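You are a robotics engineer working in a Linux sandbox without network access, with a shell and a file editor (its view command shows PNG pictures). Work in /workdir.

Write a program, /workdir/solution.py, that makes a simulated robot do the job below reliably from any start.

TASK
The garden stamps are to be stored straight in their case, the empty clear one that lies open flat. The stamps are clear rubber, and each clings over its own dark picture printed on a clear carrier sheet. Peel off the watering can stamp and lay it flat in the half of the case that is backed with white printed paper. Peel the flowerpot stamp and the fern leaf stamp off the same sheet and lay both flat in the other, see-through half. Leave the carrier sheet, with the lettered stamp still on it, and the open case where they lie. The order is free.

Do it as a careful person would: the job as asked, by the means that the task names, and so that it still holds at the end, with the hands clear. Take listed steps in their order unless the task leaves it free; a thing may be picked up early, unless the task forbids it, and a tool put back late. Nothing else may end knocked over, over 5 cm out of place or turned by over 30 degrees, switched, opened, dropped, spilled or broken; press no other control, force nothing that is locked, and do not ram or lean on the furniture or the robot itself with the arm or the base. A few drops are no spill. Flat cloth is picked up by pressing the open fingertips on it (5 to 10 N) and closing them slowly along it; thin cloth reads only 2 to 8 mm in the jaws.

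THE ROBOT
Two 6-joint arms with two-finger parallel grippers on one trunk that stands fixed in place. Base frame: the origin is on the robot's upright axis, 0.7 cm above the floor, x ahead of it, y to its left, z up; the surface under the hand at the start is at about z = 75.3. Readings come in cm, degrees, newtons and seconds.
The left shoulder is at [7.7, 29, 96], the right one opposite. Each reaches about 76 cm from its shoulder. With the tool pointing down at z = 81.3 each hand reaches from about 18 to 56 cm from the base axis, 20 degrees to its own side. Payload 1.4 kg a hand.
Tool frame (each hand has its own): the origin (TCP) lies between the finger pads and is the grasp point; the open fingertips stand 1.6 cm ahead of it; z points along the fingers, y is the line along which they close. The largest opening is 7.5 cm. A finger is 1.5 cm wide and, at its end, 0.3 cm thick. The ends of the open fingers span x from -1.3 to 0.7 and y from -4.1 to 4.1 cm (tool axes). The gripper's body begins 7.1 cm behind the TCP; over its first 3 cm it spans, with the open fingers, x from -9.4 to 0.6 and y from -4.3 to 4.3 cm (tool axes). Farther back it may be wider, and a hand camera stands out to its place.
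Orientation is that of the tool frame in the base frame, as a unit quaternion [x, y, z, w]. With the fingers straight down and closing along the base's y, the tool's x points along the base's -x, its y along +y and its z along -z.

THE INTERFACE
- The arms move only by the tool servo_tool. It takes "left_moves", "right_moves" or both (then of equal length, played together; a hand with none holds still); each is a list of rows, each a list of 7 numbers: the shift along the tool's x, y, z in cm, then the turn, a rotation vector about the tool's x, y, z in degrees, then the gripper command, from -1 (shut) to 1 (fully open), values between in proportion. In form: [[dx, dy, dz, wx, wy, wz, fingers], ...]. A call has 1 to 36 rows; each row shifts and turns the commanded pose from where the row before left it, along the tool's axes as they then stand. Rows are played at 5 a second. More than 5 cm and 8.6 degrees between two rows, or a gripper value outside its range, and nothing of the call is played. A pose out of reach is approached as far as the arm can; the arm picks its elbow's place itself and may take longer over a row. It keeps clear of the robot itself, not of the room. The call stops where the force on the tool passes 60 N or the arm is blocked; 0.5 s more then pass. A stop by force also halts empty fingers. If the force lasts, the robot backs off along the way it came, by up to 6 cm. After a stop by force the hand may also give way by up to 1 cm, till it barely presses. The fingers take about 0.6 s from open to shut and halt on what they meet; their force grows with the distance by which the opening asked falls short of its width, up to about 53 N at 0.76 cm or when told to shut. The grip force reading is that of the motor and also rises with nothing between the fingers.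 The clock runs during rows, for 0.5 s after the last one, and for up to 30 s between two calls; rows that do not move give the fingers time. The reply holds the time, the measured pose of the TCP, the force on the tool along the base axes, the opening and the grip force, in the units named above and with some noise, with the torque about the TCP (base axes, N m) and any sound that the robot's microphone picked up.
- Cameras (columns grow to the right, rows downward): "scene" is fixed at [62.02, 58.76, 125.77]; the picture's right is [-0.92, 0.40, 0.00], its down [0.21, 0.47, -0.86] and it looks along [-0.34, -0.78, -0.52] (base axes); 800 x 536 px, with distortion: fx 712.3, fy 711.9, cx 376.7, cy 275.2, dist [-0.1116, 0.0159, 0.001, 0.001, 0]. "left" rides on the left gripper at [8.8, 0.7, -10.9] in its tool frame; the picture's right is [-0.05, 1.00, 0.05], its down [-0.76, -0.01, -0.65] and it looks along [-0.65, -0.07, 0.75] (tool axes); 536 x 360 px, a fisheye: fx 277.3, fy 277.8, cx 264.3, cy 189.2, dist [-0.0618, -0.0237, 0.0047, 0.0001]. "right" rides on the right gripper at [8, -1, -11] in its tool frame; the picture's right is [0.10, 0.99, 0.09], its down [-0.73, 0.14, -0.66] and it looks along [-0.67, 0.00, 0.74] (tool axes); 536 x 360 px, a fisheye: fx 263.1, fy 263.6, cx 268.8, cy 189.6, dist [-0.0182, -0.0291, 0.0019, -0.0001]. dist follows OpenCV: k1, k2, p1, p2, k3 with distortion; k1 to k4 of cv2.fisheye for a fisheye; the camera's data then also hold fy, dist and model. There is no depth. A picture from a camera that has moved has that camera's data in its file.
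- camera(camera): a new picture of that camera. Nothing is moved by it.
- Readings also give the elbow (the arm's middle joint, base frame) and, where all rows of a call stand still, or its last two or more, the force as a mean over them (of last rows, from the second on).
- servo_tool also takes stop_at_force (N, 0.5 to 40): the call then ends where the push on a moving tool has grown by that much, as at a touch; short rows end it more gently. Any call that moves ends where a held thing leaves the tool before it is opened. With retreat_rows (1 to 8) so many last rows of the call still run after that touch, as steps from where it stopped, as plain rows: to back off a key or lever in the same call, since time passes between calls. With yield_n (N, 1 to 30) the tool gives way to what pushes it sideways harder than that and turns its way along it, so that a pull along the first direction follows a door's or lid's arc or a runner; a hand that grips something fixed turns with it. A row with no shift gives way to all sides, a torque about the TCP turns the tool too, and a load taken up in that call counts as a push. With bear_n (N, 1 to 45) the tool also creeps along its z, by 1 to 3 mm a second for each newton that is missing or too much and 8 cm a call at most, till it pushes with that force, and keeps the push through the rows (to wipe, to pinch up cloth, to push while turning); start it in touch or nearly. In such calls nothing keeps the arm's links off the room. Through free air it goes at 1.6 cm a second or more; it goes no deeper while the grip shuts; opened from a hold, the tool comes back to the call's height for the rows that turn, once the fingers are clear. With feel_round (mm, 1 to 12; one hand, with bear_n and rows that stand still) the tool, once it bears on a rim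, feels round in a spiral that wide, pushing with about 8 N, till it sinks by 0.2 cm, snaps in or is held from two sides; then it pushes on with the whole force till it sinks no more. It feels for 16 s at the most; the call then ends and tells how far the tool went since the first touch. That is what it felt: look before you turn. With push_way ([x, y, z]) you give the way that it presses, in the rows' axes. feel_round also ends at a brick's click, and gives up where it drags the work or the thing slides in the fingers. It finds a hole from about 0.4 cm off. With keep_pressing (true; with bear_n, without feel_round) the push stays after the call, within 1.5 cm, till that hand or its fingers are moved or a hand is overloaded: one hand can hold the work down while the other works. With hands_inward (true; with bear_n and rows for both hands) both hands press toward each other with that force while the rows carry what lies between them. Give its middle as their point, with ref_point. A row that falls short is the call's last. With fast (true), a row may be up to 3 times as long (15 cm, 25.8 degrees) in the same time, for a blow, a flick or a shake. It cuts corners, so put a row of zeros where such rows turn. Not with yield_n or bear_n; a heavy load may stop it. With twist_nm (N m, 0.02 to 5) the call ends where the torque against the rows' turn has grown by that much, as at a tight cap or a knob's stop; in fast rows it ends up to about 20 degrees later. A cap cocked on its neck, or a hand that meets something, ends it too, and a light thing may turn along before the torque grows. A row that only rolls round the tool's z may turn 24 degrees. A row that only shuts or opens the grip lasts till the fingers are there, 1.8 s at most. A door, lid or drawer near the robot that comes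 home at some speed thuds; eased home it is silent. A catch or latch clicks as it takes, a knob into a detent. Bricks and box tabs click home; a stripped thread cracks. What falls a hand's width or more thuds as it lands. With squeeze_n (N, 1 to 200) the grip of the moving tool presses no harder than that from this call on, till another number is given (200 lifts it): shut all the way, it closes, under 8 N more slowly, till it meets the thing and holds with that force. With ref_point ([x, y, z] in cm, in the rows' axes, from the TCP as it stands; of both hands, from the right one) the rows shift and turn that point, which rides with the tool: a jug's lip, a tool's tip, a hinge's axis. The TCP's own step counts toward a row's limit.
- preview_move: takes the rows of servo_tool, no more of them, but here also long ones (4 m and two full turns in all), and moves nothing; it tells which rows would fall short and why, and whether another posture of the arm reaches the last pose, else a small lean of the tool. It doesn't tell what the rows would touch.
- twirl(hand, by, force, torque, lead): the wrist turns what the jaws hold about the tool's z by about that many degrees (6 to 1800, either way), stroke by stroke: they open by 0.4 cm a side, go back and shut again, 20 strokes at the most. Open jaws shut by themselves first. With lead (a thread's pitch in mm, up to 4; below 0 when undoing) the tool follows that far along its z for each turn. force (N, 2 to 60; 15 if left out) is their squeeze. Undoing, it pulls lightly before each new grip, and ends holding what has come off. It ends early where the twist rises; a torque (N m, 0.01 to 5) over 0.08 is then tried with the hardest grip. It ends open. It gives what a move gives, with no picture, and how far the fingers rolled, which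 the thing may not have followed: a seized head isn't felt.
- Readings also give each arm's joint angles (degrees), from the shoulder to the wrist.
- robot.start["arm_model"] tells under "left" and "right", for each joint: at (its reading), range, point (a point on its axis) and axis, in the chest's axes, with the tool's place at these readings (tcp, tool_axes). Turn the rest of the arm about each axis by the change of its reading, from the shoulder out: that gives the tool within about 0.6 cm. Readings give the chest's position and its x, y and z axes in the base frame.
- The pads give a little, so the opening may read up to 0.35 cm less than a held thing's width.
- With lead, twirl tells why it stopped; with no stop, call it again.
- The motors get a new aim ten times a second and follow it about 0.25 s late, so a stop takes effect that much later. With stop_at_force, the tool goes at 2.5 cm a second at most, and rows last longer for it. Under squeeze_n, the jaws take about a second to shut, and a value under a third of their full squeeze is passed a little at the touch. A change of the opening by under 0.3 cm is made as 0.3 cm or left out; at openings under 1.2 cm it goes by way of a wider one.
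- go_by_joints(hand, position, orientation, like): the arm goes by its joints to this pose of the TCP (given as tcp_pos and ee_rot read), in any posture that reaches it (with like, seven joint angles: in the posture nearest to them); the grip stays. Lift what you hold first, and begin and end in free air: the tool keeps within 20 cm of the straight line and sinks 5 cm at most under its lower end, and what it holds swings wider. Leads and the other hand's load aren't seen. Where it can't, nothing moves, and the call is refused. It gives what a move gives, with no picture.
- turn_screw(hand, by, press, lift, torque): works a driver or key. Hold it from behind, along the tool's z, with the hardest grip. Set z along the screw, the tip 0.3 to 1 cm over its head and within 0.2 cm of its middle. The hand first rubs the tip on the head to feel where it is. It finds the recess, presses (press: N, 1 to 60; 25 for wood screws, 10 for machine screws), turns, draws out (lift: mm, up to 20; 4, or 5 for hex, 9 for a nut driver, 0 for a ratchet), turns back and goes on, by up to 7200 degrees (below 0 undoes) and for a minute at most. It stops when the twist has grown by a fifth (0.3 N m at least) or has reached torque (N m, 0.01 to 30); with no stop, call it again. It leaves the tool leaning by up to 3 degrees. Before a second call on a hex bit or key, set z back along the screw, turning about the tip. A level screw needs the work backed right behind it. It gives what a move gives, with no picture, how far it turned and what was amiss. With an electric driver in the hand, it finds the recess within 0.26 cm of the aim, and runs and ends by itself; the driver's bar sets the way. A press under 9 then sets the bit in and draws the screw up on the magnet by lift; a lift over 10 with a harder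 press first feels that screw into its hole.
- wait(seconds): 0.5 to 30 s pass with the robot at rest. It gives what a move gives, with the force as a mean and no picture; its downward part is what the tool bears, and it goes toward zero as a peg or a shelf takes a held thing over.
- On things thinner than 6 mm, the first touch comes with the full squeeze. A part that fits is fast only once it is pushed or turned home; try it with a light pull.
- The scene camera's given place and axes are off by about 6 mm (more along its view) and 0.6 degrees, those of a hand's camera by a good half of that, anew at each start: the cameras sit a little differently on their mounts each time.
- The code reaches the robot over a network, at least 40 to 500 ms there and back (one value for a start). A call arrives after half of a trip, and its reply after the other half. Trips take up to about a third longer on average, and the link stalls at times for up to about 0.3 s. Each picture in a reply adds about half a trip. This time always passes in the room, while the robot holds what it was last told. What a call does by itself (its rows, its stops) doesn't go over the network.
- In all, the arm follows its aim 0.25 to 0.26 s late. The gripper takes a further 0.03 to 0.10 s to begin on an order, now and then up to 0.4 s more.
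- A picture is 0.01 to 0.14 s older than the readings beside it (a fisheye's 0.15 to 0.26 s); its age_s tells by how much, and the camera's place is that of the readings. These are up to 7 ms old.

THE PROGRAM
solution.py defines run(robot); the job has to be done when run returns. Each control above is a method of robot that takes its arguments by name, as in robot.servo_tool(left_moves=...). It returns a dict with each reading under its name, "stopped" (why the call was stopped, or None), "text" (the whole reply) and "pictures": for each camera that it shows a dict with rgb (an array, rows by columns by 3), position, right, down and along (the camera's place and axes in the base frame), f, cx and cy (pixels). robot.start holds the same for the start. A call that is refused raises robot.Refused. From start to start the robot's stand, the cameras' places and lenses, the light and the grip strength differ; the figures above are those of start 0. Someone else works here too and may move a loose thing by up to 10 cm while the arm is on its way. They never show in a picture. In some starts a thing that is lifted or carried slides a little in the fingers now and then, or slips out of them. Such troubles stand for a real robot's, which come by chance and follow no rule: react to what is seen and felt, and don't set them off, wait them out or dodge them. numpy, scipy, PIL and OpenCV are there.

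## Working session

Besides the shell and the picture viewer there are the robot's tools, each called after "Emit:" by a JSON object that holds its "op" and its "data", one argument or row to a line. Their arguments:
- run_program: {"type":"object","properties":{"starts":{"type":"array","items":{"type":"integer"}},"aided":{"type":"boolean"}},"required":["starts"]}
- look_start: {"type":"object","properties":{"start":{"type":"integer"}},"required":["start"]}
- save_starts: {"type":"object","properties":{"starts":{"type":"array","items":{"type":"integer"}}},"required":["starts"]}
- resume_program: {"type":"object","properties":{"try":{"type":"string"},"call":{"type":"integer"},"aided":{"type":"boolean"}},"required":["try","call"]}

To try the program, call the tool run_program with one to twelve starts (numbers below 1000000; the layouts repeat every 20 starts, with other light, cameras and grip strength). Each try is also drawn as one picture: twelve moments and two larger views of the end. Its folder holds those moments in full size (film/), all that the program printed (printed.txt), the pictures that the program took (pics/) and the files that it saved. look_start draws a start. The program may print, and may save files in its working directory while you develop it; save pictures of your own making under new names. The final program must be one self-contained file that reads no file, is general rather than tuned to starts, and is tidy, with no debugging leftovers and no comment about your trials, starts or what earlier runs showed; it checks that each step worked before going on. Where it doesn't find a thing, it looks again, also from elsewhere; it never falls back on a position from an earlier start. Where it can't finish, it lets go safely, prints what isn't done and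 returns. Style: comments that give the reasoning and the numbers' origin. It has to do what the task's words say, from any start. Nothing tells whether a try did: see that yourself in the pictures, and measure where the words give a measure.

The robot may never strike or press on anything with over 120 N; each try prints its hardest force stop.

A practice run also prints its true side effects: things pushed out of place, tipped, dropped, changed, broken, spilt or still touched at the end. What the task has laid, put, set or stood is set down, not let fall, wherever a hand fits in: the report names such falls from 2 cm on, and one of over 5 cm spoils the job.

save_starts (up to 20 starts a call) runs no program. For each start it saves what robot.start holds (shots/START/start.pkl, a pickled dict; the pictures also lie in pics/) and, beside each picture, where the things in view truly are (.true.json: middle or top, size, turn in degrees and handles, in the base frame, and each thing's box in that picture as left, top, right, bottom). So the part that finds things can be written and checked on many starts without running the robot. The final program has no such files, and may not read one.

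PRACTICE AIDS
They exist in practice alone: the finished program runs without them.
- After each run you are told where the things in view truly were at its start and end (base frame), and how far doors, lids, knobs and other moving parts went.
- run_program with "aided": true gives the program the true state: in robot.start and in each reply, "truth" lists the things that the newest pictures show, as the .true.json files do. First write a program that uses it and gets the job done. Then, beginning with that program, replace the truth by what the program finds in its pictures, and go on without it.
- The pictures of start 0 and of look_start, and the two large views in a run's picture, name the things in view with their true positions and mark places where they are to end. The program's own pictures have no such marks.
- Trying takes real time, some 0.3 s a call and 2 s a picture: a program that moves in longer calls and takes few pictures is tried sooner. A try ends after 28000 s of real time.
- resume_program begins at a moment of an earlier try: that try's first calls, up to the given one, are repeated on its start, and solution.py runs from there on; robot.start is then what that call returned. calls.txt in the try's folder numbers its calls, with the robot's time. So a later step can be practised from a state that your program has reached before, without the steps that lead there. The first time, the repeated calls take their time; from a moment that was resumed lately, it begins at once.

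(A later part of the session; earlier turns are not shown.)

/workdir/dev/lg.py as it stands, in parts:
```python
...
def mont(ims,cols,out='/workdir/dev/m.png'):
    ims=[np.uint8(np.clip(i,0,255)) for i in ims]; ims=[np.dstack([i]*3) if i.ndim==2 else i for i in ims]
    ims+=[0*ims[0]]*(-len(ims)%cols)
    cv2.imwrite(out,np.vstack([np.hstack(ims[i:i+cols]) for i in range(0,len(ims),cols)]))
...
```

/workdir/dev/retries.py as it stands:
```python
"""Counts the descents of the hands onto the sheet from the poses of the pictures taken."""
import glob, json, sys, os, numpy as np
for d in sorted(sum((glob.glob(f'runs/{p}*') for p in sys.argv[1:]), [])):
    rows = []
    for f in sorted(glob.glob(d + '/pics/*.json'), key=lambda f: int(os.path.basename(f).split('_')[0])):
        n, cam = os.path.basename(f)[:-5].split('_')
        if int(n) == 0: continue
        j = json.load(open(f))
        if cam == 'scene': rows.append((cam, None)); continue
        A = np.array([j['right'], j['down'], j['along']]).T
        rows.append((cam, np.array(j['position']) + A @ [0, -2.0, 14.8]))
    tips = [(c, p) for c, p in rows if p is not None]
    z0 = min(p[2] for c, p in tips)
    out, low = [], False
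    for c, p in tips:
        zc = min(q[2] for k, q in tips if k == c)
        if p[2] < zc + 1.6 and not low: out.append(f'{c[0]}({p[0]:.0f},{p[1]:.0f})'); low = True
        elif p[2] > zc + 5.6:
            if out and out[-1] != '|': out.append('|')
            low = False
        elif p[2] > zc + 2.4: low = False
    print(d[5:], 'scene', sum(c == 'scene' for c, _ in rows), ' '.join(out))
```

Emit:
{"op": "run_program", "data": {
  "starts": [150,151,152,153,154,155,156,157,158,159]
}}

```text
start 150: the program ran to its end; ended at 369 s after 257 calls; force stops 0; side effects: none; picture: runs/043_start150/film.png
truly, at the start (base frame, cm): watering can stamp middle [56.2, 11.3, 77.3], turned 5.0 degrees; garden stamp case cover tray top [38.3, 11.7, 77.2], turned -85.0 degrees; flowerpot stamp middle [55.2, 0.4, 77.3], turned 5.0 degrees; garden stamp case base tray top [39.6, -3.2, 77.2], turned -85.0 degrees; fern stamp middle [59.3, 2.2, 77.3], turned 5.0 degrees; garden stamp case middle [39.6, -3.3, 77.3], turned -85.0 degrees; garden stamp case lid middle [38.3, 12.3, 77.2], turned to 90.0 degrees (shut 0.0, open 90.0); garden stamp case sleeve middle [38.3, 11.8, 76.9], turned to -0.0 degrees (shut 0.0, open 5.0); garden stamp case spine middle [39.0, 4.3, 77.0], turned to 90.0 degrees (shut 0.0, open 90.0); thank-you stamp middle [56.8, 7.0, 77.3], turned 5.0 degrees; watering can stamp sheet middle [56.9, 6.4, 77.1], turned 5.0 degrees; cardstock sheet middle [59.7, 31.7, 76.9], its own corners [[50.5, 37.7, 76.9], [50.9, 25.0, 76.9], [69.0, 25.6, 76.9], [68.5, 38.3, 76.9]], 100% lying open; cardstock sheet middle [58.9, 47.2, 76.9], its own corners [[49.1, 52.4, 76.9], [50.7, 39.8, 76.9], [68.6, 42.0, 76.9], [67.1, 54.6, 76.9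]], 100% lying open; tea stamp case spine middle [76.8, -18.0, 78.2], turned to -0.0 degrees (shut 0.0, open 90.0); tea stamp case sleeve middle [77.4, -24.7, 78.9], turned to -0.0 degrees (shut 0.0, open 5.0); tea stamp case lid middle [77.4, -25.2, 78.7], turned to -0.0 degrees (shut 0.0, open 90.0)
truly, at the end (base frame, cm): watering can stamp middle [41.0, 12.1, 77.3], turned 2.0 degrees; garden stamp case cover tray top [38.3, 11.7, 77.2], turned -85.0 degrees; flowerpot stamp middle [44.2, -3.5, 77.3], turned 5.0 degrees; garden stamp case base tray top [39.6, -3.1, 77.2], turned -85.0 degrees; fern stamp middle [39.2, -3.0, 77.3], turned 6.0 degrees; garden stamp case lid middle [38.3, 12.3, 77.2], turned to 90.0 degrees (shut 0.0, open 90.0); garden stamp case sleeve middle [38.3, 11.8, 76.9], turned to -0.0 degrees (shut 0.0, open 5.0); garden stamp case spine middle [38.9, 4.3, 77.0], turned to 90.0 degrees (shut 0.0, open 90.0); garden stamp case middle [39.6, -3.3, 77.3], turned -85.0 degrees; cardstock sheet middle [59.7, 31.7, 76.9], its own corners [[50.5, 37.7, 76.9], [50.9, 25.0, 76.9], [69.0, 25.6, 76.9], [68.5, 38.3, 76.9]], 100% lying open; thank-you stamp middle [56.8, 6.7, 77.3], turned 5.0 degrees; watering can stamp sheet middle [56.9, 6.1, 77.1], turned 5.0 degrees; cardstock sheet middle [58.9, 47.2, 76.9], its own corners [[49.1, 52.4, 76.9], [50.7, 39.8, 76.9], [68.6, 42.0, 76.9], [67.1, 54.6, 76.9]], 100% lying open
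truly, parts that move: garden stamp case lid turns from 0 (shut) to 90 (open) degrees: 90 at the start, 90 to 90 on the way, 90 at the end; garden stamp case sleeve turns from 0 (shut) to 5 (open) degrees: -0 at the start, -0 to -0 on the way, -0 at the end; garden stamp case spine turns from 0 (shut) to 90 (open) degrees: 90 at the start, 90 to 90 on the way, 90 at the end; tea stamp case spine turns from 0 (shut) to 90 (open) degrees: -0 at the start, -0 to -0 on the way, -0 at the end; tea stamp case sleeve turns from 0 (shut) to 5 (open) degrees: -0 at the start, -0 to -0 on the way, -0 at the end; tea stamp case lid turns from 0 (shut) to 90 (open) degrees: -0 at the start, -0 to -0 on the way, -0 at the end; butterfly stamp case spine turns from 0 (shut) to 90 (open) degrees: 0 at the start, 0 to 0 on the way, 0 at the end

start 151: the program ran to its end; ended at 451 s after 297 calls; force stops 0; side effects: none; picture: runs/043_start151/film.png
truly, at the start (base frame, cm): watering can stamp middle [48.3, 5.2, 77.3], turned 6.0 degrees; garden stamp case cover tray top [30.5, 5.2, 77.3], turned -84.0 degrees; flowerpot stamp middle [47.5, -5.8, 77.4], turned 6.0 degrees; garden stamp case base tray top [32.0, -9.6, 77.3], turned -84.0 degrees; fern stamp middle [51.6, -3.9, 77.4], turned 6.0 degrees; garden stamp case lid middle [30.4, 5.8, 77.2], turned to 90.0 degrees (shut 0.0, open 90.0); garden stamp case middle [32.1, -9.8, 77.3], turned -84.0 degrees; garden stamp case sleeve middle [30.5, 5.3, 77.0], turned to -0.0 degrees (shut 0.0, open 5.0); garden stamp case spine middle [31.3, -2.2, 77.1], turned to 90.0 degrees (shut 0.0, open 90.0); thank-you stamp middle [49.0, 0.8, 77.3], turned 6.0 degrees; watering can stamp sheet middle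 [49.1, 0.2, 77.2], turned 6.0 degrees; cardstock sheet middle [51.4, 25.6, 77.0], its own corners [[42.1, 31.5, 77.0], [42.7, 18.8, 77.0], [60.8, 19.8, 77.0], [60.1, 32.4, 77.0]], 100% lying open; cardstock sheet middle [50.3, 41.1, 77.0], its own corners [[40.4, 46.1, 77.0], [42.2, 33.5, 77.0], [60.1, 36.1, 77.0], [58.4, 48.6, 77.0]], 100% lying open; tea stamp case spine middle [69.5, -23.8, 78.3], turned to -0.0 degrees (shut 0.0, open 90.0); tea stamp case sleeve middle [70.3, -30.4, 79.0], turned to -0.0 degrees (shut 0.0, open 5.0); tea stamp case lid middle [70.3, -30.9, 78.8], turned to -0.0 degrees (shut 0.0, open 90.0)
truly, at the end (base frame, cm): watering can stamp middle [32.9, 5.9, 77.4], turned 5.0 degrees; garden stamp case cover tray top [30.5, 5.2, 77.3], turned -84.0 degrees; flowerpot stamp middle [36.8, -9.4, 77.4], turned 6.0 degrees; garden stamp case base tray top [32.0, -9.6, 77.3], turned -84.0 degrees; fern stamp middle [31.5, -10.0, 77.4], turned 5.0 degrees; garden stamp case middle [32.0, -9.8, 77.3], turned -84.0 degrees; cardstock sheet middle [51.4, 25.6, 77.0], its own corners [[42.1, 31.5, 77.0], [42.7, 18.8, 77.0], [60.8, 19.8, 77.0], [60.1, 32.4, 77.0]], 100% lying open; garden stamp case lid middle [30.4, 5.8, 77.2], turned to 90.0 degrees (shut 0.0, open 90.0); garden stamp case sleeve middle [30.4, 5.3, 77.0], turned to -0.0 degrees (shut 0.0, open 5.0); cardstock sheet middle [50.3, 41.1, 77.0], its own corners [[40.4, 46.1, 77.0], [42.2, 33.5, 77.0], [60.1, 36.1, 77.0], [58.4, 48.6, 77.0]], 100% lying open; garden stamp case spine middle [31.2, -2.2, 77.1], turned to 90.0 degrees (shut 0.0, open 90.0); thank-you stamp middle [49.1, 1.1, 77.4], turned 6.0 degrees; watering can stamp sheet middle [49.1, 0.5, 77.2], turned 6.0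 degrees; grid paper pad middle [64.0, -45.5, 77.4], turned -84.0 degrees; tea stamp case sleeve middle [70.3, -30.4, 79.0], turned to -0.0 degrees (shut 0.0, open 5.0); tea stamp case lid middle [70.3, -30.9, 78.8], turned to -0.0 degrees (shut 0.0, open 90.0)
truly, parts that move: garden stamp case lid turns from 0 (shut) to 90 (open) degrees: 90 at the start, 90 to 90 on the way, 90 at the end; garden stamp case sleeve turns from 0 (shut) to 5 (open) degrees: -0 at the start, -0 to -0 on the way, -0 at the end; garden stamp case spine turns from 0 (shut) to 90 (open) degrees: 90 at the start, 90 to 90 on the way, 90 at the end; tea stamp case spine turns from 0 (shut) to 90 (open) degrees: -0 at the start, -0 to -0 on the way, -0 at the end; tea stamp case sleeve turns from 0 (shut) to 5 (open) degrees: -0 at the start, -0 to -0 on the way, -0 at the end; tea stamp case lid turns from 0 (shut) to 90 (open) degrees: -0 at the start, -0 to -0 on the way, -0 at the end; butterfly stamp case spine turns from 0 (shut) to 90 (open) degrees: 0 at the start, 0 to 0 on the way, 0 at the end; snowflake stamp case spine turns from 0 (shut) to 90 (open) degrees: 0 at the start, 0 to 0 on the way, 0 at the end

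start 152: the program ran to its end; ended at 343 s after 249 calls; force stops 0; side effects: none; picture: runs/043_start152/film.png
truly, at the start (base frame, cm): watering can stamp middle [55.6, 0.9, 76.2], turned 4.0 degrees; garden stamp case cover tray top [37.7, 1.5, 76.1], turned -86.0 degrees; flowerpot stamp middle [54.4, -10.0, 76.2], turned 4.0 degrees; garden stamp case base tray top [38.8, -13.3, 76.1], turned -86.0 degrees; fern stamp middle [58.6, -8.3, 76.2], turned 4.0 degrees; garden stamp case lid middle [37.7, 2.1, 76.1], turned to 90.0 degrees (shut 0.0, open 90.0); garden stamp case sleeve middle [37.7, 1.7, 75.9], turned to -0.0 degrees (shut 0.0, open 5.0); garden stamp case spine middle [38.3, -5.9, 75.9], turned to 90.0 degrees (shut 0.0, open 90.0); garden stamp case middle [38.8, -13.5, 76.2], turned -86.0 degrees; thank-you stamp middle [56.2, -3.5, 76.2], turned 4.0 degrees; watering can stamp sheet middle [56.2, -4.0, 76.0], turned 4.0 degrees; cardstock sheet middle [59.4, 21.2, 75.9], its own corners [[50.2, 27.4, 75.9], [50.4, 14.7, 75.9], [68.5, 15.1, 75.9], [68.3, 27.8, 75.9]], 100% lying open; cardstock sheet middle [58.7, 36.7, 75.9], its own corners [[49.1, 42.1, 75.9], [50.4, 29.5, 75.9], [68.4, 31.4, 75.9], [67.0, 44.0, 75.9]], 100% lying open
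truly, at the end (base frame, cm): watering can stamp middle [40.3, 1.2, 76.3], turned -1.0 degrees; garden stamp case cover tray top [37.8, 1.5, 76.1], turned -86.0 degrees; flowerpot stamp middle [42.9, -13.2, 76.3], turned 3.0 degrees; garden stamp case base tray top [38.8, -13.3, 76.1], turned -86.0 degrees; fern stamp middle [37.8, -14.0, 76.3], turned 4.0 degrees; garden stamp case middle [38.8, -13.5, 76.2], turned -86.0 degrees; garden stamp case spine middle [38.3, -5.9, 75.9], turned to 90.0 degrees (shut 0.0, open 90.0); garden stamp case lid middle [37.8, 2.1, 76.1], turned to 90.0 degrees (shut 0.0, open 90.0); garden stamp case sleeve middle [37.8, 1.7, 75.9], turned to -0.0 degrees (shut 0.0, open 5.0); cardstock sheet middle [58.7, 36.7, 75.9], its own corners [[49.1, 42.1, 75.9], [50.4, 29.5, 75.9], [68.4, 31.4, 75.9], [67.0, 44.0, 75.9]], 100% lying open; cardstock sheet middle [59.4, 21.2, 75.9], its own corners [[50.2, 27.4, 75.9], [50.4, 14.7, 75.9], [68.5, 15.1, 75.9], [68.3, 27.8, 75.9]], 100% lying open; watering can stamp sheet middle [56.2, -4.4, 76.1], turned 5.0 degrees; thank-you stamp middle [56.2, -3.8, 76.2], turned 5.0 degrees
truly, parts that move: garden stamp case lid turns from 0 (shut) to 90 (open) degrees: 90 at the start, 90 to 90 on the way, 90 at the end; garden stamp case sleeve turns from 0 (shut) to 5 (open) degrees: -0 at the start, -0 to -0 on the way, -0 at the end; garden stamp case spine turns from 0 (shut) to 90 (open) degrees: 90 at the start, 90 to 90 on the way, 90 at the end; tea stamp case spine turns from 0 (shut) to 90 (open) degrees: -0 at the start, -0 to -0 on the way, -0 at the end

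start 153: the program ran to its end; ended at 391 s after 276 calls; force stops 0; side effects: none; picture: runs/043_start153/film.png
truly, at the start (base frame, cm): watering can stamp middle [52.0, 2.2, 76.6], turned 0.0 degrees; garden stamp case cover tray top [34.3, 3.9, 76.5], turned -90.0 degrees; flowerpot stamp middle [50.2, -8.7, 76.6], turned 0.0 degrees; garden stamp case base tray top [34.4, -11.0, 76.5], turned -90.0 degrees; fern stamp middle [54.4, -7.2, 76.6], turned 0.0 degrees; garden stamp case lid middle [34.3, 4.5, 76.5], turned to 90.0 degrees (shut 0.0, open 90.0); garden stamp case sleeve middle [34.3, 4.1, 76.3], turned to -0.0 degrees (shut 0.0, open 5.0); garden stamp case middle [34.4, -11.1, 76.6], turned -90.0 degrees; garden stamp case spine middle [34.4, -3.5, 76.3], turned to 90.0 degrees (shut 0.0, open 90.0); thank-you stamp middle [52.3, -2.3, 76.6], turned 0.0 degrees; watering can stamp sheet middle [52.3, -2.9, 76.4], turned 0.0 degrees; cardstock sheet middle [57.2, 22.2, 76.2], its own corners [[48.4, 28.9, 76.2], [47.8, 16.3, 76.2], [65.9, 15.4, 76.2], [66.5, 28.1, 76.2]], 100% lying open; cardstock sheet middle [57.6, 37.7, 76.2], its own corners [[48.3, 43.7, 76.2], [48.8, 31.0, 76.2], [66.9, 31.7, 76.2], [66.4, 44.4, 76.2]], 100% lying open; desk mat middle [69.6, -2.7, 76.3], turned -90.0 degrees
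truly, at the end (base frame, cm): watering can stamp middle [36.9, 4.3, 76.7], turned -1.0 degrees; garden stamp case cover tray top [34.0, 4.0, 76.5], turned -90.0 degrees; flowerpot stamp middle [38.9, -10.9, 76.7], turned 0.0 degrees; garden stamp case base tray top [34.1, -10.9, 76.5], turned -90.0 degrees; fern stamp middle [33.4, -10.9, 76.7], turned 0.0 degrees; garden stamp case middle [34.1, -11.1, 76.6], turned -90.0 degrees; garden stamp case lid middle [34.0, 4.6, 76.5], turned to 90.0 degrees (shut 0.0, open 90.0); garden stamp case sleeve middle [34.0, 4.1, 76.3], turned to -0.0 degrees (shut 0.0, open 5.0); garden stamp case spine middle [34.0, -3.4, 76.3], turned to 90.0 degrees (shut 0.0, open 90.0); cardstock sheet middle [57.2, 22.2, 76.2], its own corners [[48.4, 28.9, 76.2], [47.8, 16.3, 76.2], [65.9, 15.4, 76.2], [66.5, 28.1, 76.2]], 100% lying open; cardstock sheet middle [57.6, 37.7, 76.2], its own corners [[48.3, 43.7, 76.2], [48.8, 31.0, 76.2], [66.9, 31.7, 76.2], [66.4, 44.4, 76.2]], 100% lying open; watering can stamp sheet middle [52.3, -3.5, 76.5], turned 1.0 degrees; thank-you stamp middle [52.3, -2.9, 76.6], turned 1.0 degrees; grid paper pad middle [62.6, -49.8, 76.6], turned -90.0 degrees; tea stamp case spine middle [70.3, -28.8, 77.6], turned to -0.0 degrees (shut 0.0, open 90.0); tea stamp case sleeve middle [70.4, -35.4, 78.3], turned to -0.0 degrees (shut 0.0, open 5.0)
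truly, parts that move: garden stamp case lid turns from 0 (shut) to 90 (open) degrees: 90 at the start, 90 to 90 on the way, 90 at the end; garden stamp case sleeve turns from 0 (shut) to 5 (open) degrees: -0 at the start, -0 to -0 on the way, -0 at the end; garden stamp case spine turns from 0 (shut) to 90 (open) degrees: 90 at the start, 90 to 90 on the way, 90 at the end; tea stamp case spine turns from 0 (shut) to 90 (open) degrees: -0 at the start, -0 to -0 on the way, -0 at the end; tea stamp case sleeve turns from 0 (shut) to 5 (open) degrees: -0 at the start, -0 to -0 on the way, -0 at the end; butterfly stamp case spine turns from 0 (shut) to 90 (open) degrees: 0 at the start, 0 to 0 on the way, 0 at the end

start 154: the program ran to its end; ended at 485 s after 321 calls; force stops 0; side effects: none; picture: runs/043_start154/film.png
truly, at the start (base frame, cm): watering can stamp middle [53.8, 4.9, 75.4], turned 2.0 degrees; garden stamp case cover tray top [36.1, 6.1, 75.4], turned -88.0 degrees; flowerpot stamp middle [52.4, -6.0, 75.4], turned 2.0 degrees; garden stamp case base tray top [36.7, -8.8, 75.4], turned -88.0 degrees; fern stamp middle [56.5, -4.4, 75.4], turned 2.0 degrees; garden stamp case lid middle [36.0, 6.7, 75.3], turned to 90.0 degrees (shut 0.0, open 90.0); garden stamp case sleeve middle [36.1, 6.2, 75.1], turned to -0.0 degrees (shut 0.0, open 5.0); garden stamp case spine middle [36.4, -1.3, 75.2], turned to 90.0 degrees (shut 0.0, open 90.0); garden stamp case middle [36.7, -8.9, 75.4], turned -88.0 degrees; thank-you stamp middle [54.3, 0.5, 75.4], turned 2.0 degrees; watering can stamp sheet middle [54.3, -0.1, 75.3], turned 2.0 degrees; cardstock sheet middle [58.3, 25.1, 75.1], its own corners [[49.4, 31.6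, 75.1], [49.2, 18.9, 75.1], [67.3, 18.6, 75.1], [67.5, 31.3, 75.1]], 100% lying open; cardstock sheet middle [58.2, 40.6, 75.1], its own corners [[48.7, 46.3, 75.1], [49.7, 33.6, 75.1], [67.7, 34.9, 75.1], [66.8, 47.6, 75.1]], 100% lying open; desk mat middle [71.6, 0.6, 75.2], turned -88.0 degrees
truly, at the end (base frame, cm): watering can stamp middle [38.5, 6.3, 75.5], turned 1.0 degrees; garden stamp case cover tray top [36.0, 6.0, 75.4], turned -88.0 degrees; flowerpot stamp middle [41.2, -9.2, 75.5], turned 1.0 degrees; garden stamp case base tray top [36.5, -8.9, 75.4], turned -88.0 degrees; fern stamp middle [35.7, -9.3, 75.5], turned 0.0 degrees; garden stamp case middle [36.5, -9.0, 75.4], turned -88.0 degrees; garden stamp case lid middle [36.0, 6.6, 75.3], turned to 90.0 degrees (shut 0.0, open 90.0); garden stamp case sleeve middle [36.0, 6.2, 75.1], turned to -0.0 degrees (shut 0.0, open 5.0); garden stamp case spine middle [36.3, -1.4, 75.2], turned to 90.0 degrees (shut 0.0, open 90.0); cardstock sheet middle [58.3, 25.1, 75.1], its own corners [[49.4, 31.6, 75.1], [49.2, 18.9, 75.1], [67.3, 18.6, 75.1], [67.5, 31.3, 75.1]], 100% lying open; cardstock sheet middle [58.2, 40.6, 75.1], its own corners [[48.7, 46.3, 75.1], [49.7, 33.6, 75.1], [67.7, 34.9, 75.1], [66.8, 47.6, 75.1]], 100% lying open; watering can stamp sheet middle [54.3, -1.3, 75.3], turned 4.0 degrees; thank-you stamp middle [54.2, -0.7, 75.5], turned 4.0 degrees; grid paper pad middle [66.2, -46.7, 75.5], turned -88.0 degrees
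truly, parts that move: garden stamp case lid turns from 0 (shut) to 90 (open) degrees: 90 at the start, 90 to 90 on the way, 90 at the end; garden stamp case sleeve turns from 0 (shut) to 5 (open) degrees: -0 at the start, -0 to -0 on the way, -0 at the end; garden stamp case spine turns from 0 (shut) to 90 (open) degrees: 90 at the start, 90 to 90 on the way, 90 at the end; tea stamp case spine turns from 0 (shut) to 90 (open) degrees: -0 at the start, -0 to -0 on the way, -0 at the end

start 155: the program ran to its end; ended at 426 s after 282 calls; force stops 0; side effects: none; picture: runs/043_start155/film.png
truly, at the start (base frame, cm): watering can stamp middle [46.1, -0.2, 76.3], turned 4.0 degrees; garden stamp case cover tray top [28.2, 0.4, 76.2], turned -86.0 degrees; flowerpot stamp middle [45.0, -11.1, 76.3], turned 4.0 degrees; garden stamp case base tray top [29.4, -14.5, 76.2], turned -86.0 degrees; fern stamp middle [49.1, -9.3, 76.3], turned 4.0 degrees; garden stamp case middle [29.4, -14.6, 76.3], turned -86.0 degrees; garden stamp case spine middle [28.8, -7.0, 76.1], turned to 90.0 degrees (shut 0.0, open 90.0); garden stamp case lid middle [28.2, 1.0, 76.2], turned to 90.0 degrees (shut 0.0, open 90.0); garden stamp case sleeve middle [28.2, 0.5, 76.0], turned to -0.0 degrees (shut 0.0, open 5.0); watering can stamp sheet middle [46.7, -5.1, 76.2], turned 4.0 degrees; thank-you stamp middle [46.7, -4.5, 76.3], turned 4.0 degrees; cardstock sheet middle [49.8, 20.2, 76.0], its own corners [[40.6, 26.3, 76.0], [40.9, 13.6, 76.0], [59.0, 14.0, 76.0], [58.7, 26.7, 76.0]], 100% lying open; tea stamp case spine middle [66.5, -29.7, 77.3], turned to -0.0 degrees (shut 0.0, open 90.0); desk mat middle [64.0, -3.8, 76.0], turned -86.0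 degrees; tea stamp case sleeve middle [67.0, -36.4, 78.0], turned to -0.0 degrees (shut 0.0, open 5.0); tea stamp case lid middle [67.0, -36.9, 77.8], turned to -0.0 degrees (shut 0.0, open 90.0)
truly, at the end (base frame, cm): watering can stamp middle [31.2, 0.0, 76.4], turned 2.0 degrees; garden stamp case cover tray top [28.2, 0.4, 76.3], turned -86.0 degrees; flowerpot stamp middle [33.8, -14.2, 76.4], turned 2.0 degrees; garden stamp case base tray top [29.4, -14.5, 76.2], turned -86.0 degrees; fern stamp middle [28.3, -14.8, 76.4], turned 3.0 degrees; garden stamp case middle [29.4, -14.6, 76.3], turned -86.0 degrees; cardstock sheet middle [49.1, 35.7, 76.0], its own corners [[39.4, 41.0, 76.0], [40.8, 28.3, 76.0], [58.8, 30.4, 76.0], [57.4, 43.0, 76.0]], 100% lying open; garden stamp case spine middle [28.8, -7.0, 76.1], turned to 90.0 degrees (shut 0.0, open 90.0); cardstock sheet middle [49.8, 20.2, 76.0], its own corners [[40.6, 26.3, 76.0], [40.9, 13.6, 76.0], [59.0, 14.0, 76.0], [58.7, 26.7, 76.0]], 100% lying open; garden stamp case lid middle [28.2, 1.0, 76.2], turned to 90.0 degrees (shut 0.0, open 90.0); garden stamp case sleeve middle [28.2, 0.5, 76.0], turned to -0.0 degrees (shut 0.0, open 5.0); watering can stamp sheet middle [46.7, -5.5, 76.2], turned 5.0 degrees; thank-you stamp middle [46.7, -4.9, 76.4], turned 5.0 degrees; tea stamp case spine middle [66.5, -29.7, 77.3], turned to -0.0 degrees (shut 0.0, open 90.0); tea stamp case sleeve middle [67.0, -36.4, 78.0], turned to -0.0 degrees (shut 0.0, open 5.0); tea stamp case lid middle [67.0, -36.9, 77.8], turned to -0.0 degrees (shut 0.0, open 90.0)
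truly, parts that move: garden stamp case spine turns from 0 (shut) to 90 (open) degrees: 90 at the start, 90 to 90 on the way, 90 at the end; garden stamp case lid turns from 0 (shut) to 90 (open) degrees: 90 at the start, 90 to 90 on the way, 90 at the end; garden stamp case sleeve turns from 0 (shut) to 5 (open) degrees: -0 at the start, -0 to -0 on the way, -0 at the end; tea stamp case spine turns from 0 (shut) to 90 (open) degrees: -0 at the start, -0 to -0 on the way, -0 at the end; tea stamp case sleeve turns from 0 (shut) to 5 (open) degrees: -0 at the start, -0 to -0 on the way, -0 at the end; tea stamp case lid turns from 0 (shut) to 90 (open) degrees: -0 at the start, -0 to -0 on the way, -0 at the end; butterfly stamp case spine turns from 0 (shut) to 90 (open) degrees: 0 at the start, 0 to 0 on the way, 0 at the end; snowflake stamp case spine turns from 0 (shut) to 90 (open) degrees: 0 at the start, 0 to 0 on the way, 0 at the end

start 156: the program ran to its end; ended at 635 s after 450 calls; force stops 0; side effects: none; picture: runs/043_start156/film.png
truly, at the start (base frame, cm): watering can stamp middle [57.5, 9.8, 77.1], turned 0.0 degrees; garden stamp case cover tray top [39.7, 11.8, 77.0], turned -90.0 degrees; flowerpot stamp middle [55.5, -1.0, 77.1], turned 0.0 degrees; garden stamp case base tray top [39.7, -3.1, 77.0], turned -90.0 degrees; fern stamp middle [59.7, 0.4, 77.1], turned 0.0 degrees; garden stamp case lid middle [39.7, 12.4, 77.0], turned to 90.0 degrees (shut 0.0, open 90.0); garden stamp case sleeve middle [39.7, 11.9, 76.8], turned to -0.0 degrees (shut 0.0, open 5.0); garden stamp case spine middle [39.7, 4.4, 76.8], turned to 90.0 degrees (shut 0.0, open 90.0); garden stamp case middle [39.7, -3.3,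 77.1], turned -90.0 degrees; thank-you stamp middle [57.7, 5.4, 77.1], turned 0.0 degrees; watering can stamp sheet middle [57.7, 4.8, 76.9], turned 0.0 degrees; cardstock sheet middle [62.8, 29.8, 76.8], its own corners [[54.1, 36.6, 76.8], [53.4, 24.0, 76.8], [71.5, 23.0, 76.8], [72.2, 35.6, 76.8]], 100% lying open; cardstock sheet middle [63.4, 45.3, 76.8], its own corners [[54.1, 51.4, 76.8], [54.5, 38.7, 76.8], [72.6, 39.2, 76.8], [72.2, 51.9, 76.8]], 100% lying open; desk mat middle [75.0, 4.8, 76.8], turned -90.0 degrees
truly, at the end (base frame, cm): watering can stamp middle [42.7, 12.1, 77.2], turned -4.0 degrees; garden stamp case cover tray top [39.9, 11.7, 77.0], turned -90.0 degrees; flowerpot stamp middle [44.4, -3.2, 77.2], turned -2.0 degrees; garden stamp case base tray top [39.8, -3.2, 77.0], turned -90.0 degrees; fern stamp middle [38.6, -3.1, 77.2], turned -2.0 degrees; garden stamp case lid middle [39.9, 12.3, 77.0], turned to 90.0 degrees (shut 0.0, open 90.0); garden stamp case sleeve middle [39.9, 11.8, 76.8], turned to -0.0 degrees (shut 0.0, open 5.0); garden stamp case spine middle [39.9, 4.3, 76.8], turned to 90.0 degrees (shut 0.0, open 90.0); garden stamp case middle [39.8, -3.4, 77.1], turned -90.0 degrees; cardstock sheet middle [62.8, 29.8, 76.8], its own corners [[54.1, 36.6, 76.8], [53.4, 24.0, 76.8], [71.5, 23.0, 76.8], [72.2, 35.6, 76.8]], 100% lying open; cardstock sheet middle [63.4, 45.3, 76.8], its own corners [[54.1, 51.4, 76.8], [54.5, 38.7, 76.8], [72.6, 39.2, 76.8], [72.2, 51.9, 76.8]], 100% lying open; thank-you stamp middle [58.6, 4.2, 77.1], turned 0.0 degrees; watering can stamp sheet middle [58.6, 3.6, 77.0], turned 0.0 degrees; grid paper pad middle [67.5, -42.3, 77.1], turned -90.0 degrees
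truly, parts that move: garden stamp case lid turns from 0 (shut) to 90 (open) degrees: 90 at the start, 90 to 90 on the way, 90 at the end; garden stamp case sleeve turns from 0 (shut) to 5 (open) degrees: -0 at the start, -0 to -0 on the way, -0 at the end; garden stamp case spine turns from 0 (shut) to 90 (open) degrees: 90 at the start, 90 to 90 on the way, 90 at the end; butterfly stamp case spine turns from 0 (shut) to 90 (open) degrees: 0 at the start, 0 to 0 on the way, 0 at the end; tea stamp case spine turns from 0 (shut) to 90 (open) degrees: -0 at the start, -0 to -0 on the way, -0 at the end; tea stamp case sleeve turns from 0 (shut) to 5 (open) degrees: -0 at the start, -0 to -0 on the way, -0 at the end; tea stamp case lid turns from 0 (shut) to 90 (open) degrees: -0 at the start, -0 to -0 on the way, -0 at the end

start 157: the program ran to its end; ended at 426 s after 298 calls; force stops 0; side effects: none; picture: runs/043_start157/film.png
truly, at the start (base frame, cm): watering can stamp middle [62.7, 5.3, 75.7], turned -4.0 degrees; garden stamp case cover tray top [45.1, 8.5, 75.6], turned -94.0 degrees; flowerpot stamp middle [59.9, -5.3, 75.7], turned -4.0 degrees; garden stamp case base tray top [44.0, -6.3, 75.6], turned -94.0 degrees; fern stamp middle [64.3, -4.2, 75.7], turned -4.0 degrees; garden stamp case lid middle [45.2, 9.2, 75.6], turned to 90.0 degrees (shut 0.0, open 90.0); garden stamp case sleeve middle [45.1, 8.7, 75.4], turned to -0.0 degrees (shut 0.0, open 5.0); garden stamp case spine middle [44.6, 1.2, 75.4], turned to 90.0 degrees (shut 0.0, open 90.0); garden stamp case middle [44.0, -6.5, 75.7], turned -94.0 degrees; thank-you stamp middle [62.6, 0.9, 75.7], turned -4.0 degrees; watering can stamp sheet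 middle [62.5, 0.3, 75.5], turned -4.0 degrees; cardstock sheet middle [69.4, 24.8, 75.3], its own corners [[61.3, 32.3, 75.3], [59.6, 19.7, 75.3], [77.6, 17.4, 75.3], [79.2, 30.0, 75.3]], 100% lying open
truly, at the end (base frame, cm): watering can stamp middle [47.4, 8.9, 75.8], turned -7.0 degrees; garden stamp case cover tray top [45.5, 8.7, 75.6], turned -94.0 degrees; flowerpot stamp middle [49.6, -7.1, 75.8], turned -6.0 degrees; garden stamp case base tray top [44.5, -6.1, 75.6], turned -94.0 degrees; fern stamp middle [43.6, -6.4, 75.8], turned -2.0 degrees; garden stamp case lid middle [45.5, 9.3, 75.6], turned to 90.0 degrees (shut 0.0, open 90.0); garden stamp case sleeve middle [45.5, 8.9, 75.4], turned to -0.0 degrees (shut 0.0, open 5.0); garden stamp case middle [44.5, -6.3, 75.7], turned -94.0 degrees; garden stamp case spine middle [45.0, 1.3, 75.4], turned to 90.0 degrees (shut 0.0, open 90.0); cardstock sheet middle [69.4, 24.8, 75.3], its own corners [[61.3, 32.3, 75.3], [59.6, 19.7, 75.3], [77.6, 17.4, 75.3], [79.2, 30.0, 75.3]], 100% lying open
truly, parts that move: garden stamp case lid turns from 0 (shut) to 90 (open) degrees: 90 at the start, 90 to 90 on the way, 90 at the end; garden stamp case sleeve turns from 0 (shut) to 5 (open) degrees: -0 at the start, -0 to -0 on the way, -0 at the end; garden stamp case spine turns from 0 (shut) to 90 (open) degrees: 90 at the start, 90 to 90 on the way, 90 at the end; tea stamp case spine turns from 0 (shut) to 90 (open) degrees: -0 at the start, -0 to -0 on the way, -0 at the end; tea stamp case sleeve turns from 0 (shut) to 5 (open) degrees: -0 at the start, -0 to -0 on the way, -0 at the end; tea stamp case lid turns from 0 (shut) to 90 (open) degrees: -0 at the start, -0 to -0 on the way, -0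 at the end

start 158: the program ran to its end; ended at 419 s after 276 calls; force stops 0; side effects: none; picture: runs/043_start158/film.png
truly, at the start (base frame, cm): watering can stamp middle [48.4, 2.5, 77.1], turned 6.0 degrees; garden stamp case cover tray top [30.6, 2.6, 77.1], turned -84.0 degrees; flowerpot stamp middle [47.6, -8.4, 77.1], turned 6.0 degrees; garden stamp case base tray top [32.0, -12.2, 77.1], turned -84.0 degrees; fern stamp middle [51.6, -6.6, 77.1], turned 6.0 degrees; garden stamp case middle [32.1, -12.3, 77.1], turned -84.0 degrees; garden stamp case spine middle [31.3, -4.7, 76.9], turned to 90.0 degrees (shut 0.0, open 90.0); garden stamp case sleeve middle [30.5, 2.8, 76.8], turned to -0.0 degrees (shut 0.0, open 5.0); garden stamp case lid middle [30.5, 3.3, 77.0], turned to 90.0 degrees (shut 0.0, open 90.0); watering can stamp sheet middle [49.2, -2.4, 77.0], turned 6.0 degrees; thank-you stamp middle [49.1, -1.8, 77.1], turned 6.0 degrees; cardstock sheet middle [50.6, 38.4, 76.8], its own corners [[40.8, 43.5, 76.8], [42.5, 30.9, 76.8], [60.4, 33.3, 76.8], [58.7, 45.9, 76.8]], 100% lying open; cardstock sheet middle [51.6, 23.0, 76.8], its own corners [[42.3, 28.9, 76.8], [42.9, 16.2, 76.8], [61.0, 17.0, 76.8], [60.4, 29.7, 76.8]], 100% lying open; desk mat middle [66.4, -0.7, 76.9], turned -84.0 degrees; tea label middle [66.7, 47.3, 76.8], turned -78.0 degrees
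truly, at the end (base frame, cm): watering can stamp middle [34.1, 1.9, 77.2], turned 3.0 degrees; garden stamp case cover tray top [30.6, 2.7, 77.1], turned -84.0 degrees; flowerpot stamp middle [36.8, -11.7, 77.2], turned 3.0 degrees; garden stamp case base tray top [32.1, -12.1, 77.1], turned -84.0 degrees; fern stamp middle [31.2, -12.2, 77.2], turned 4.0 degrees; garden stamp case middle [32.1, -12.3, 77.1], turned -84.0 degrees; cardstock sheet middle [51.6, 23.0, 76.8], its own corners [[42.3, 28.9, 76.8], [42.9, 16.2, 76.8], [61.0, 17.0, 76.8], [60.4, 29.7, 76.8]], 100% lying open; cardstock sheet middle [50.6, 38.4, 76.8], its own corners [[40.8, 43.5, 76.8], [42.5, 30.9, 76.8], [60.4, 33.3, 76.8], [58.7, 45.9, 76.8]], 100% lying open; garden stamp case spine middle [31.3, -4.7, 76.9], turned to 90.0 degrees (shut 0.0, open 90.0); garden stamp case lid middle [30.6, 3.3, 77.0], turned to 90.0 degrees (shut 0.0, open 90.0); garden stamp case sleeve middle [30.6, 2.8, 76.8], turned to -0.0 degrees (shut 0.0, open 5.0); watering can stamp sheet middle [49.2, -2.8, 77.0], turned 6.0 degrees; thank-you stamp middle [49.1, -2.2, 77.2], turned 6.0 degrees; tea stamp case spine middle [69.5, -26.5, 78.1], turned to -0.0 degrees (shut 0.0, open 90.0); grid paper pad middle [63.8, -48.2, 77.2], turned -84.0 degrees; tea stamp case sleeve middle [70.1, -33.2, 78.8], turned to -0.0 degrees (shut 0.0, open 5.0)
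truly, parts that move: garden stamp case spine turns from 0 (shut) to 90 (open) degrees: 90 at the start, 90 to 90 on the way, 90 at the end; garden stamp case sleeve turns from 0 (shut) to 5 (open) degrees: -0 at the start, -0 to -0 on the way, -0 at the end; garden stamp case lid turns from 0 (shut) to 90 (open) degrees: 90 at the start, 90 to 90 on the way, 90 at the end; leaf stamp case spine turns from 0 (shut) to 90 (open) degrees: 0 at the start, 0 to 0 on the way, 0 at the end; butterfly stamp case spine turns from 0 (shut) to 90 (open) degrees: 0 at the start, 0 to 0 on the way, 0 at the end; tea stamp case spine turns from 0 (shut) to 90 (open) degrees: -0 at the start, -0 to -0 on the way, -0 at the end; tea stamp case sleeve turns from 0 (shut) to 5 (open) degrees: -0 at the start, -0 to -0 on the way, -0 at the end

start 159: the program ran to its end; ended at 373 s after 281 calls; force stops 0; side effects: none; picture: runs/043_start159/film.png
truly, at the start (base frame, cm): watering can stamp middle [47.6, 2.4, 77.1], turned 6.0 degrees; garden stamp case cover tray top [29.8, 2.6, 77.1], turned -84.0 degrees; flowerpot stamp middle [46.7, -8.6, 77.1], turned 6.0 degrees; garden stamp case base tray top [31.2, -12.3, 77.1], turned -84.0 degrees; fern stamp middle [50.8, -6.7, 77.1], turned 6.0 degrees; garden stamp case middle [31.2, -12.4, 77.1], turned -84.0 degrees; garden stamp case spine middle [30.5, -4.8, 76.9], turned to 90.0 degrees (shut 0.0, open 90.0); watering can stamp sheet middle [48.4, -2.6, 77.0], turned 6.0 degrees; cardstock sheet middle [49.9, 38.3, 76.8], its own corners [[40.1, 43.4, 76.8], [41.7, 30.8, 76.8], [59.7, 33.2, 76.8], [58.0, 45.8, 76.8]], 100% lying open; garden stamp case sleeve middle [29.8, 2.7, 76.8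], turned to -0.0 degrees (shut 0.0, open 5.0); thank-you stamp middle [48.3, -2.0, 77.1], turned 6.0 degrees; garden stamp case lid middle [29.7, 3.2, 77.0], turned to 90.0 degrees (shut 0.0, open 90.0); cardstock sheet middle [50.9, 22.8, 76.8], its own corners [[41.6, 28.7, 76.8], [42.1, 16.1, 76.8], [60.2, 16.9, 76.8], [59.6, 29.6, 76.8]], 100% lying open; tea stamp case spine middle [68.6, -26.7, 78.1], turned to -0.0 degrees (shut 0.0, open 90.0); tea stamp case sleeve middle [69.3, -33.4, 78.8], turned to -0.0 degrees (shut 0.0, open 5.0); tea stamp case lid middle [69.3, -33.8, 78.6], turned to -0.0 degrees (shut 0.0, open 90.0)
truly, at the end (base frame, cm): watering can stamp middle [32.3, 2.2, 77.2], turned 5.0 degrees; garden stamp case cover tray top [29.7, 2.5, 77.1], turned -84.0 degrees; flowerpot stamp middle [35.6, -12.1, 77.2], turned 5.0 degrees; garden stamp case base tray top [31.2, -12.3, 77.1], turned -84.0 degrees; fern stamp middle [29.9, -13.2, 77.2], turned 4.0 degrees; garden stamp case middle [31.2, -12.4, 77.1], turned -84.0 degrees; cardstock sheet middle [50.9, 22.8, 76.8], its own corners [[41.6, 28.7, 76.8], [42.1, 16.1, 76.8], [60.2, 16.9, 76.8], [59.6, 29.6, 76.8]], 100% lying open; cardstock sheet middle [49.9, 38.3, 76.8], its own corners [[40.1, 43.4, 76.8], [41.7, 30.8, 76.8], [59.7, 33.2, 76.8], [58.0, 45.8, 76.8]], 100% lying open; garden stamp case spine middle [30.5, -4.8, 76.9], turned to 90.0 degrees (shut 0.0, open 90.0); garden stamp case lid middle [29.7, 3.2, 77.0], turned to 90.0 degrees (shut 0.0, open 90.0); garden stamp case sleeve middle [29.7, 2.7, 76.8], turned to -0.0 degrees (shut 0.0, open 5.0); watering can stamp sheet middle [48.4, -2.7, 77.0], turned 6.0 degrees; thank-you stamp middle [48.3, -2.1, 77.2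], turned 6.0 degrees; tea stamp case spine middle [68.6, -26.7, 78.1], turned to -0.0 degrees (shut 0.0, open 90.0); grid paper pad middle [62.9, -48.4, 77.2], turned -84.0 degrees; tea stamp case sleeve middle [69.3, -33.4, 78.8], turned to -0.0 degrees (shut 0.0, open 5.0)
truly, parts that move: garden stamp case spine turns from 0 (shut) to 90 (open) degrees: 90 at the start, 90 to 90 on the way, 90 at the end; garden stamp case sleeve turns from 0 (shut) to 5 (open) degrees: -0 at the start, -0 to -0 on the way, -0 at the end; garden stamp case lid turns from 0 (shut) to 90 (open) degrees: 90 at the start, 90 to 90 on the way, 90 at the end; tea stamp case spine turns from 0 (shut) to 90 (open) degrees: -0 at the start, -0 to -0 on the way, -0 at the end; tea stamp case sleeve turns from 0 (shut) to 5 (open) degrees: -0 at the start, -0 to -0 on the way, -0 at the end; tea stamp case lid turns from 0 (shut) to 90 (open) degrees: -0 at the start, -0 to -0 on the way, -0 at the end; leaf stamp case spine turns from 0 (shut) to 90 (open) degrees: 0 at the start, 0 to 0 on the way, 0 at the end; butterfly stamp case spine turns from 0 (shut) to 90 (open) degrees: 0 at the start, 0 to 0 on the way, 0 at the end
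```

View /workdir/runs/043_start157/film.png

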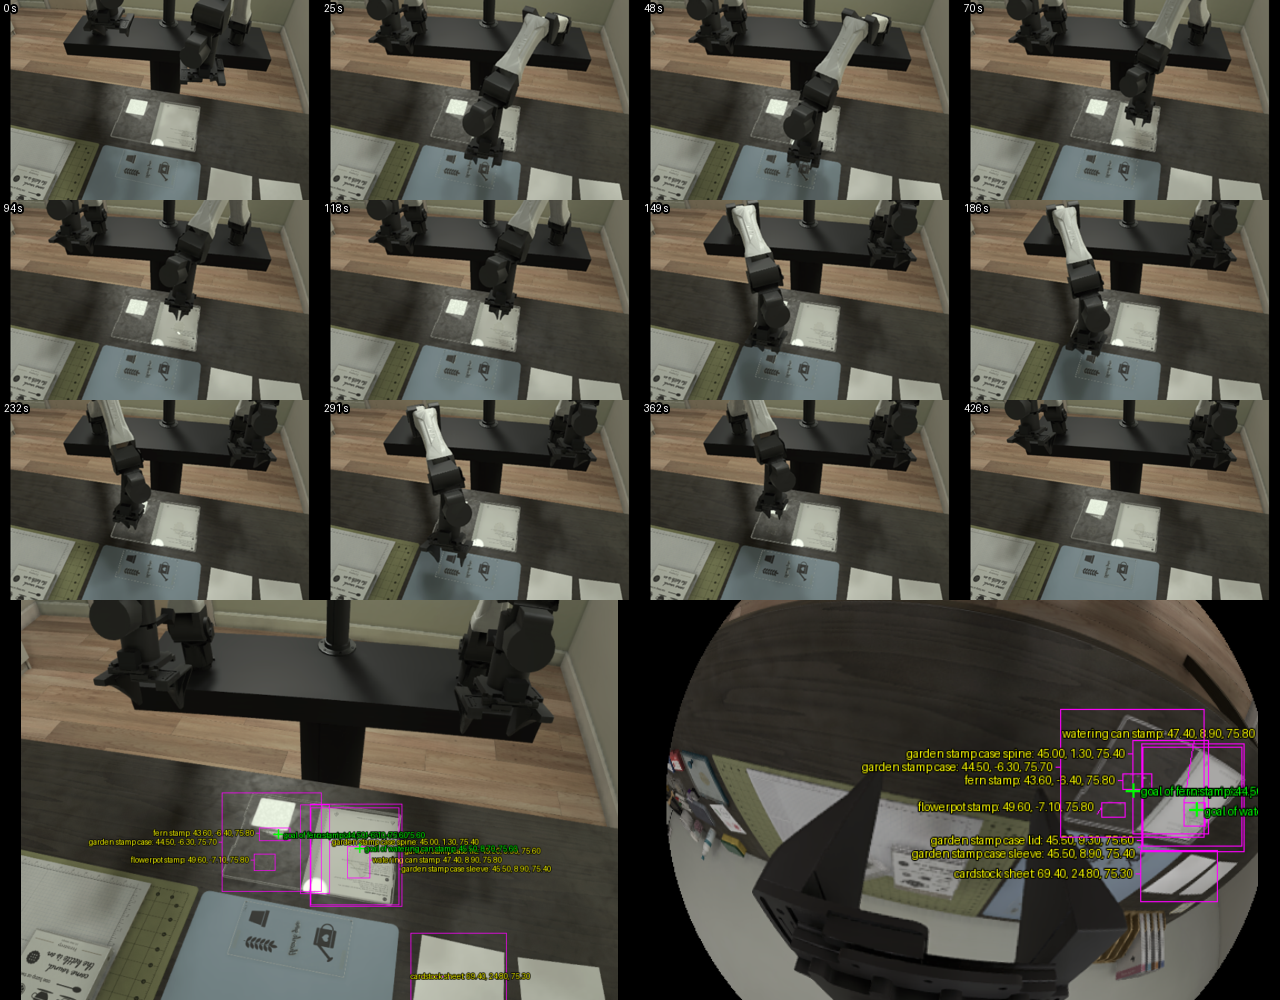

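```bash
cd /workdir; python3 dev/retries.py 043; wc -c runs/043_*/printed.txt
```

```text
043_start150 scene 1 l(55,12) | r(53,1) | l(59,3) |
043_start151 scene 1 l(45,4) l(45,4) | r(47,-6) | r(52,-4) |
043_start152 scene 1 r(54,0) | r(53,-11) | r(58,-9) |
043_start153 scene 1 l(51,2) l(51,1) | r(49,-9) | r(53,-8) |
043_start154 scene 1 l(53,5) | r(53,-4) | r(58,-2) | r(58,-3) |
043_start155 scene 1 l(32,6) | r(45,-1) | r(45,-12) | r(49,-11) r(50,-10) |
043_start156 scene 1 l(56,9) | l(54,-2) | l(60,-0) l(60,-1) l(61,-1) l(61,-1) l(61,-2) | l(60,-1) l(60,-2) l(61,-2) |
043_start157 scene 1 l(62,5) | r(59,-6) r(59,-5) | r(64,-4) |
043_start158 scene 1 r(46,1) | r(46,-10) | r(50,-8) r(51,-8) |
043_start159 scene 1 r(47,2) | r(47,-9) r(47,-9) | r(52,-8) |
0 runs/043_start150/printed.txt
0 runs/043_start151/printed.txt
0 runs/043_start152/printed.txt
0 runs/043_start153/printed.txt
0 runs/043_start154/printed.txt
0 runs/043_start155/printed.txt
0 runs/043_start156/printed.txt
0 runs/043_start157/printed.txt
0 runs/043_start158/printed.txt
0 runs/043_start159/printed.txt
0 total
```

```bash
cd /workdir && ls runs/043_start157/film/ && python3 - <<'E'
import sys; exec(open('/workdir/dev/lg.py').read())
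import json
F=sorted(glob.glob('/workdir/runs/043_start157/film/*.png'))
a,b=[cv2.imread(f) for f in (F[0],F[11] if len(F)>11 else F[-1])]
print(a.shape)
h,w=a.shape[:2]
ims=[cv2.resize(i[int(.72*h):int(.98*h),int(.3*w):int(.62*w)],(800,440),interpolation=cv2.INTER_CUBIC).astype('f4')*1.6 for i in (a,b)]
mont(ims,2)
E
```

```text
00_0s.png
01_25s.png
02_48s.png
03_70s.png
04_94s.png
05_118s.png
06_149s.png
07_186s.png
08_232s.png
09_291s.png
10_362s.png
11_426s.png
(400, 640, 3)
```

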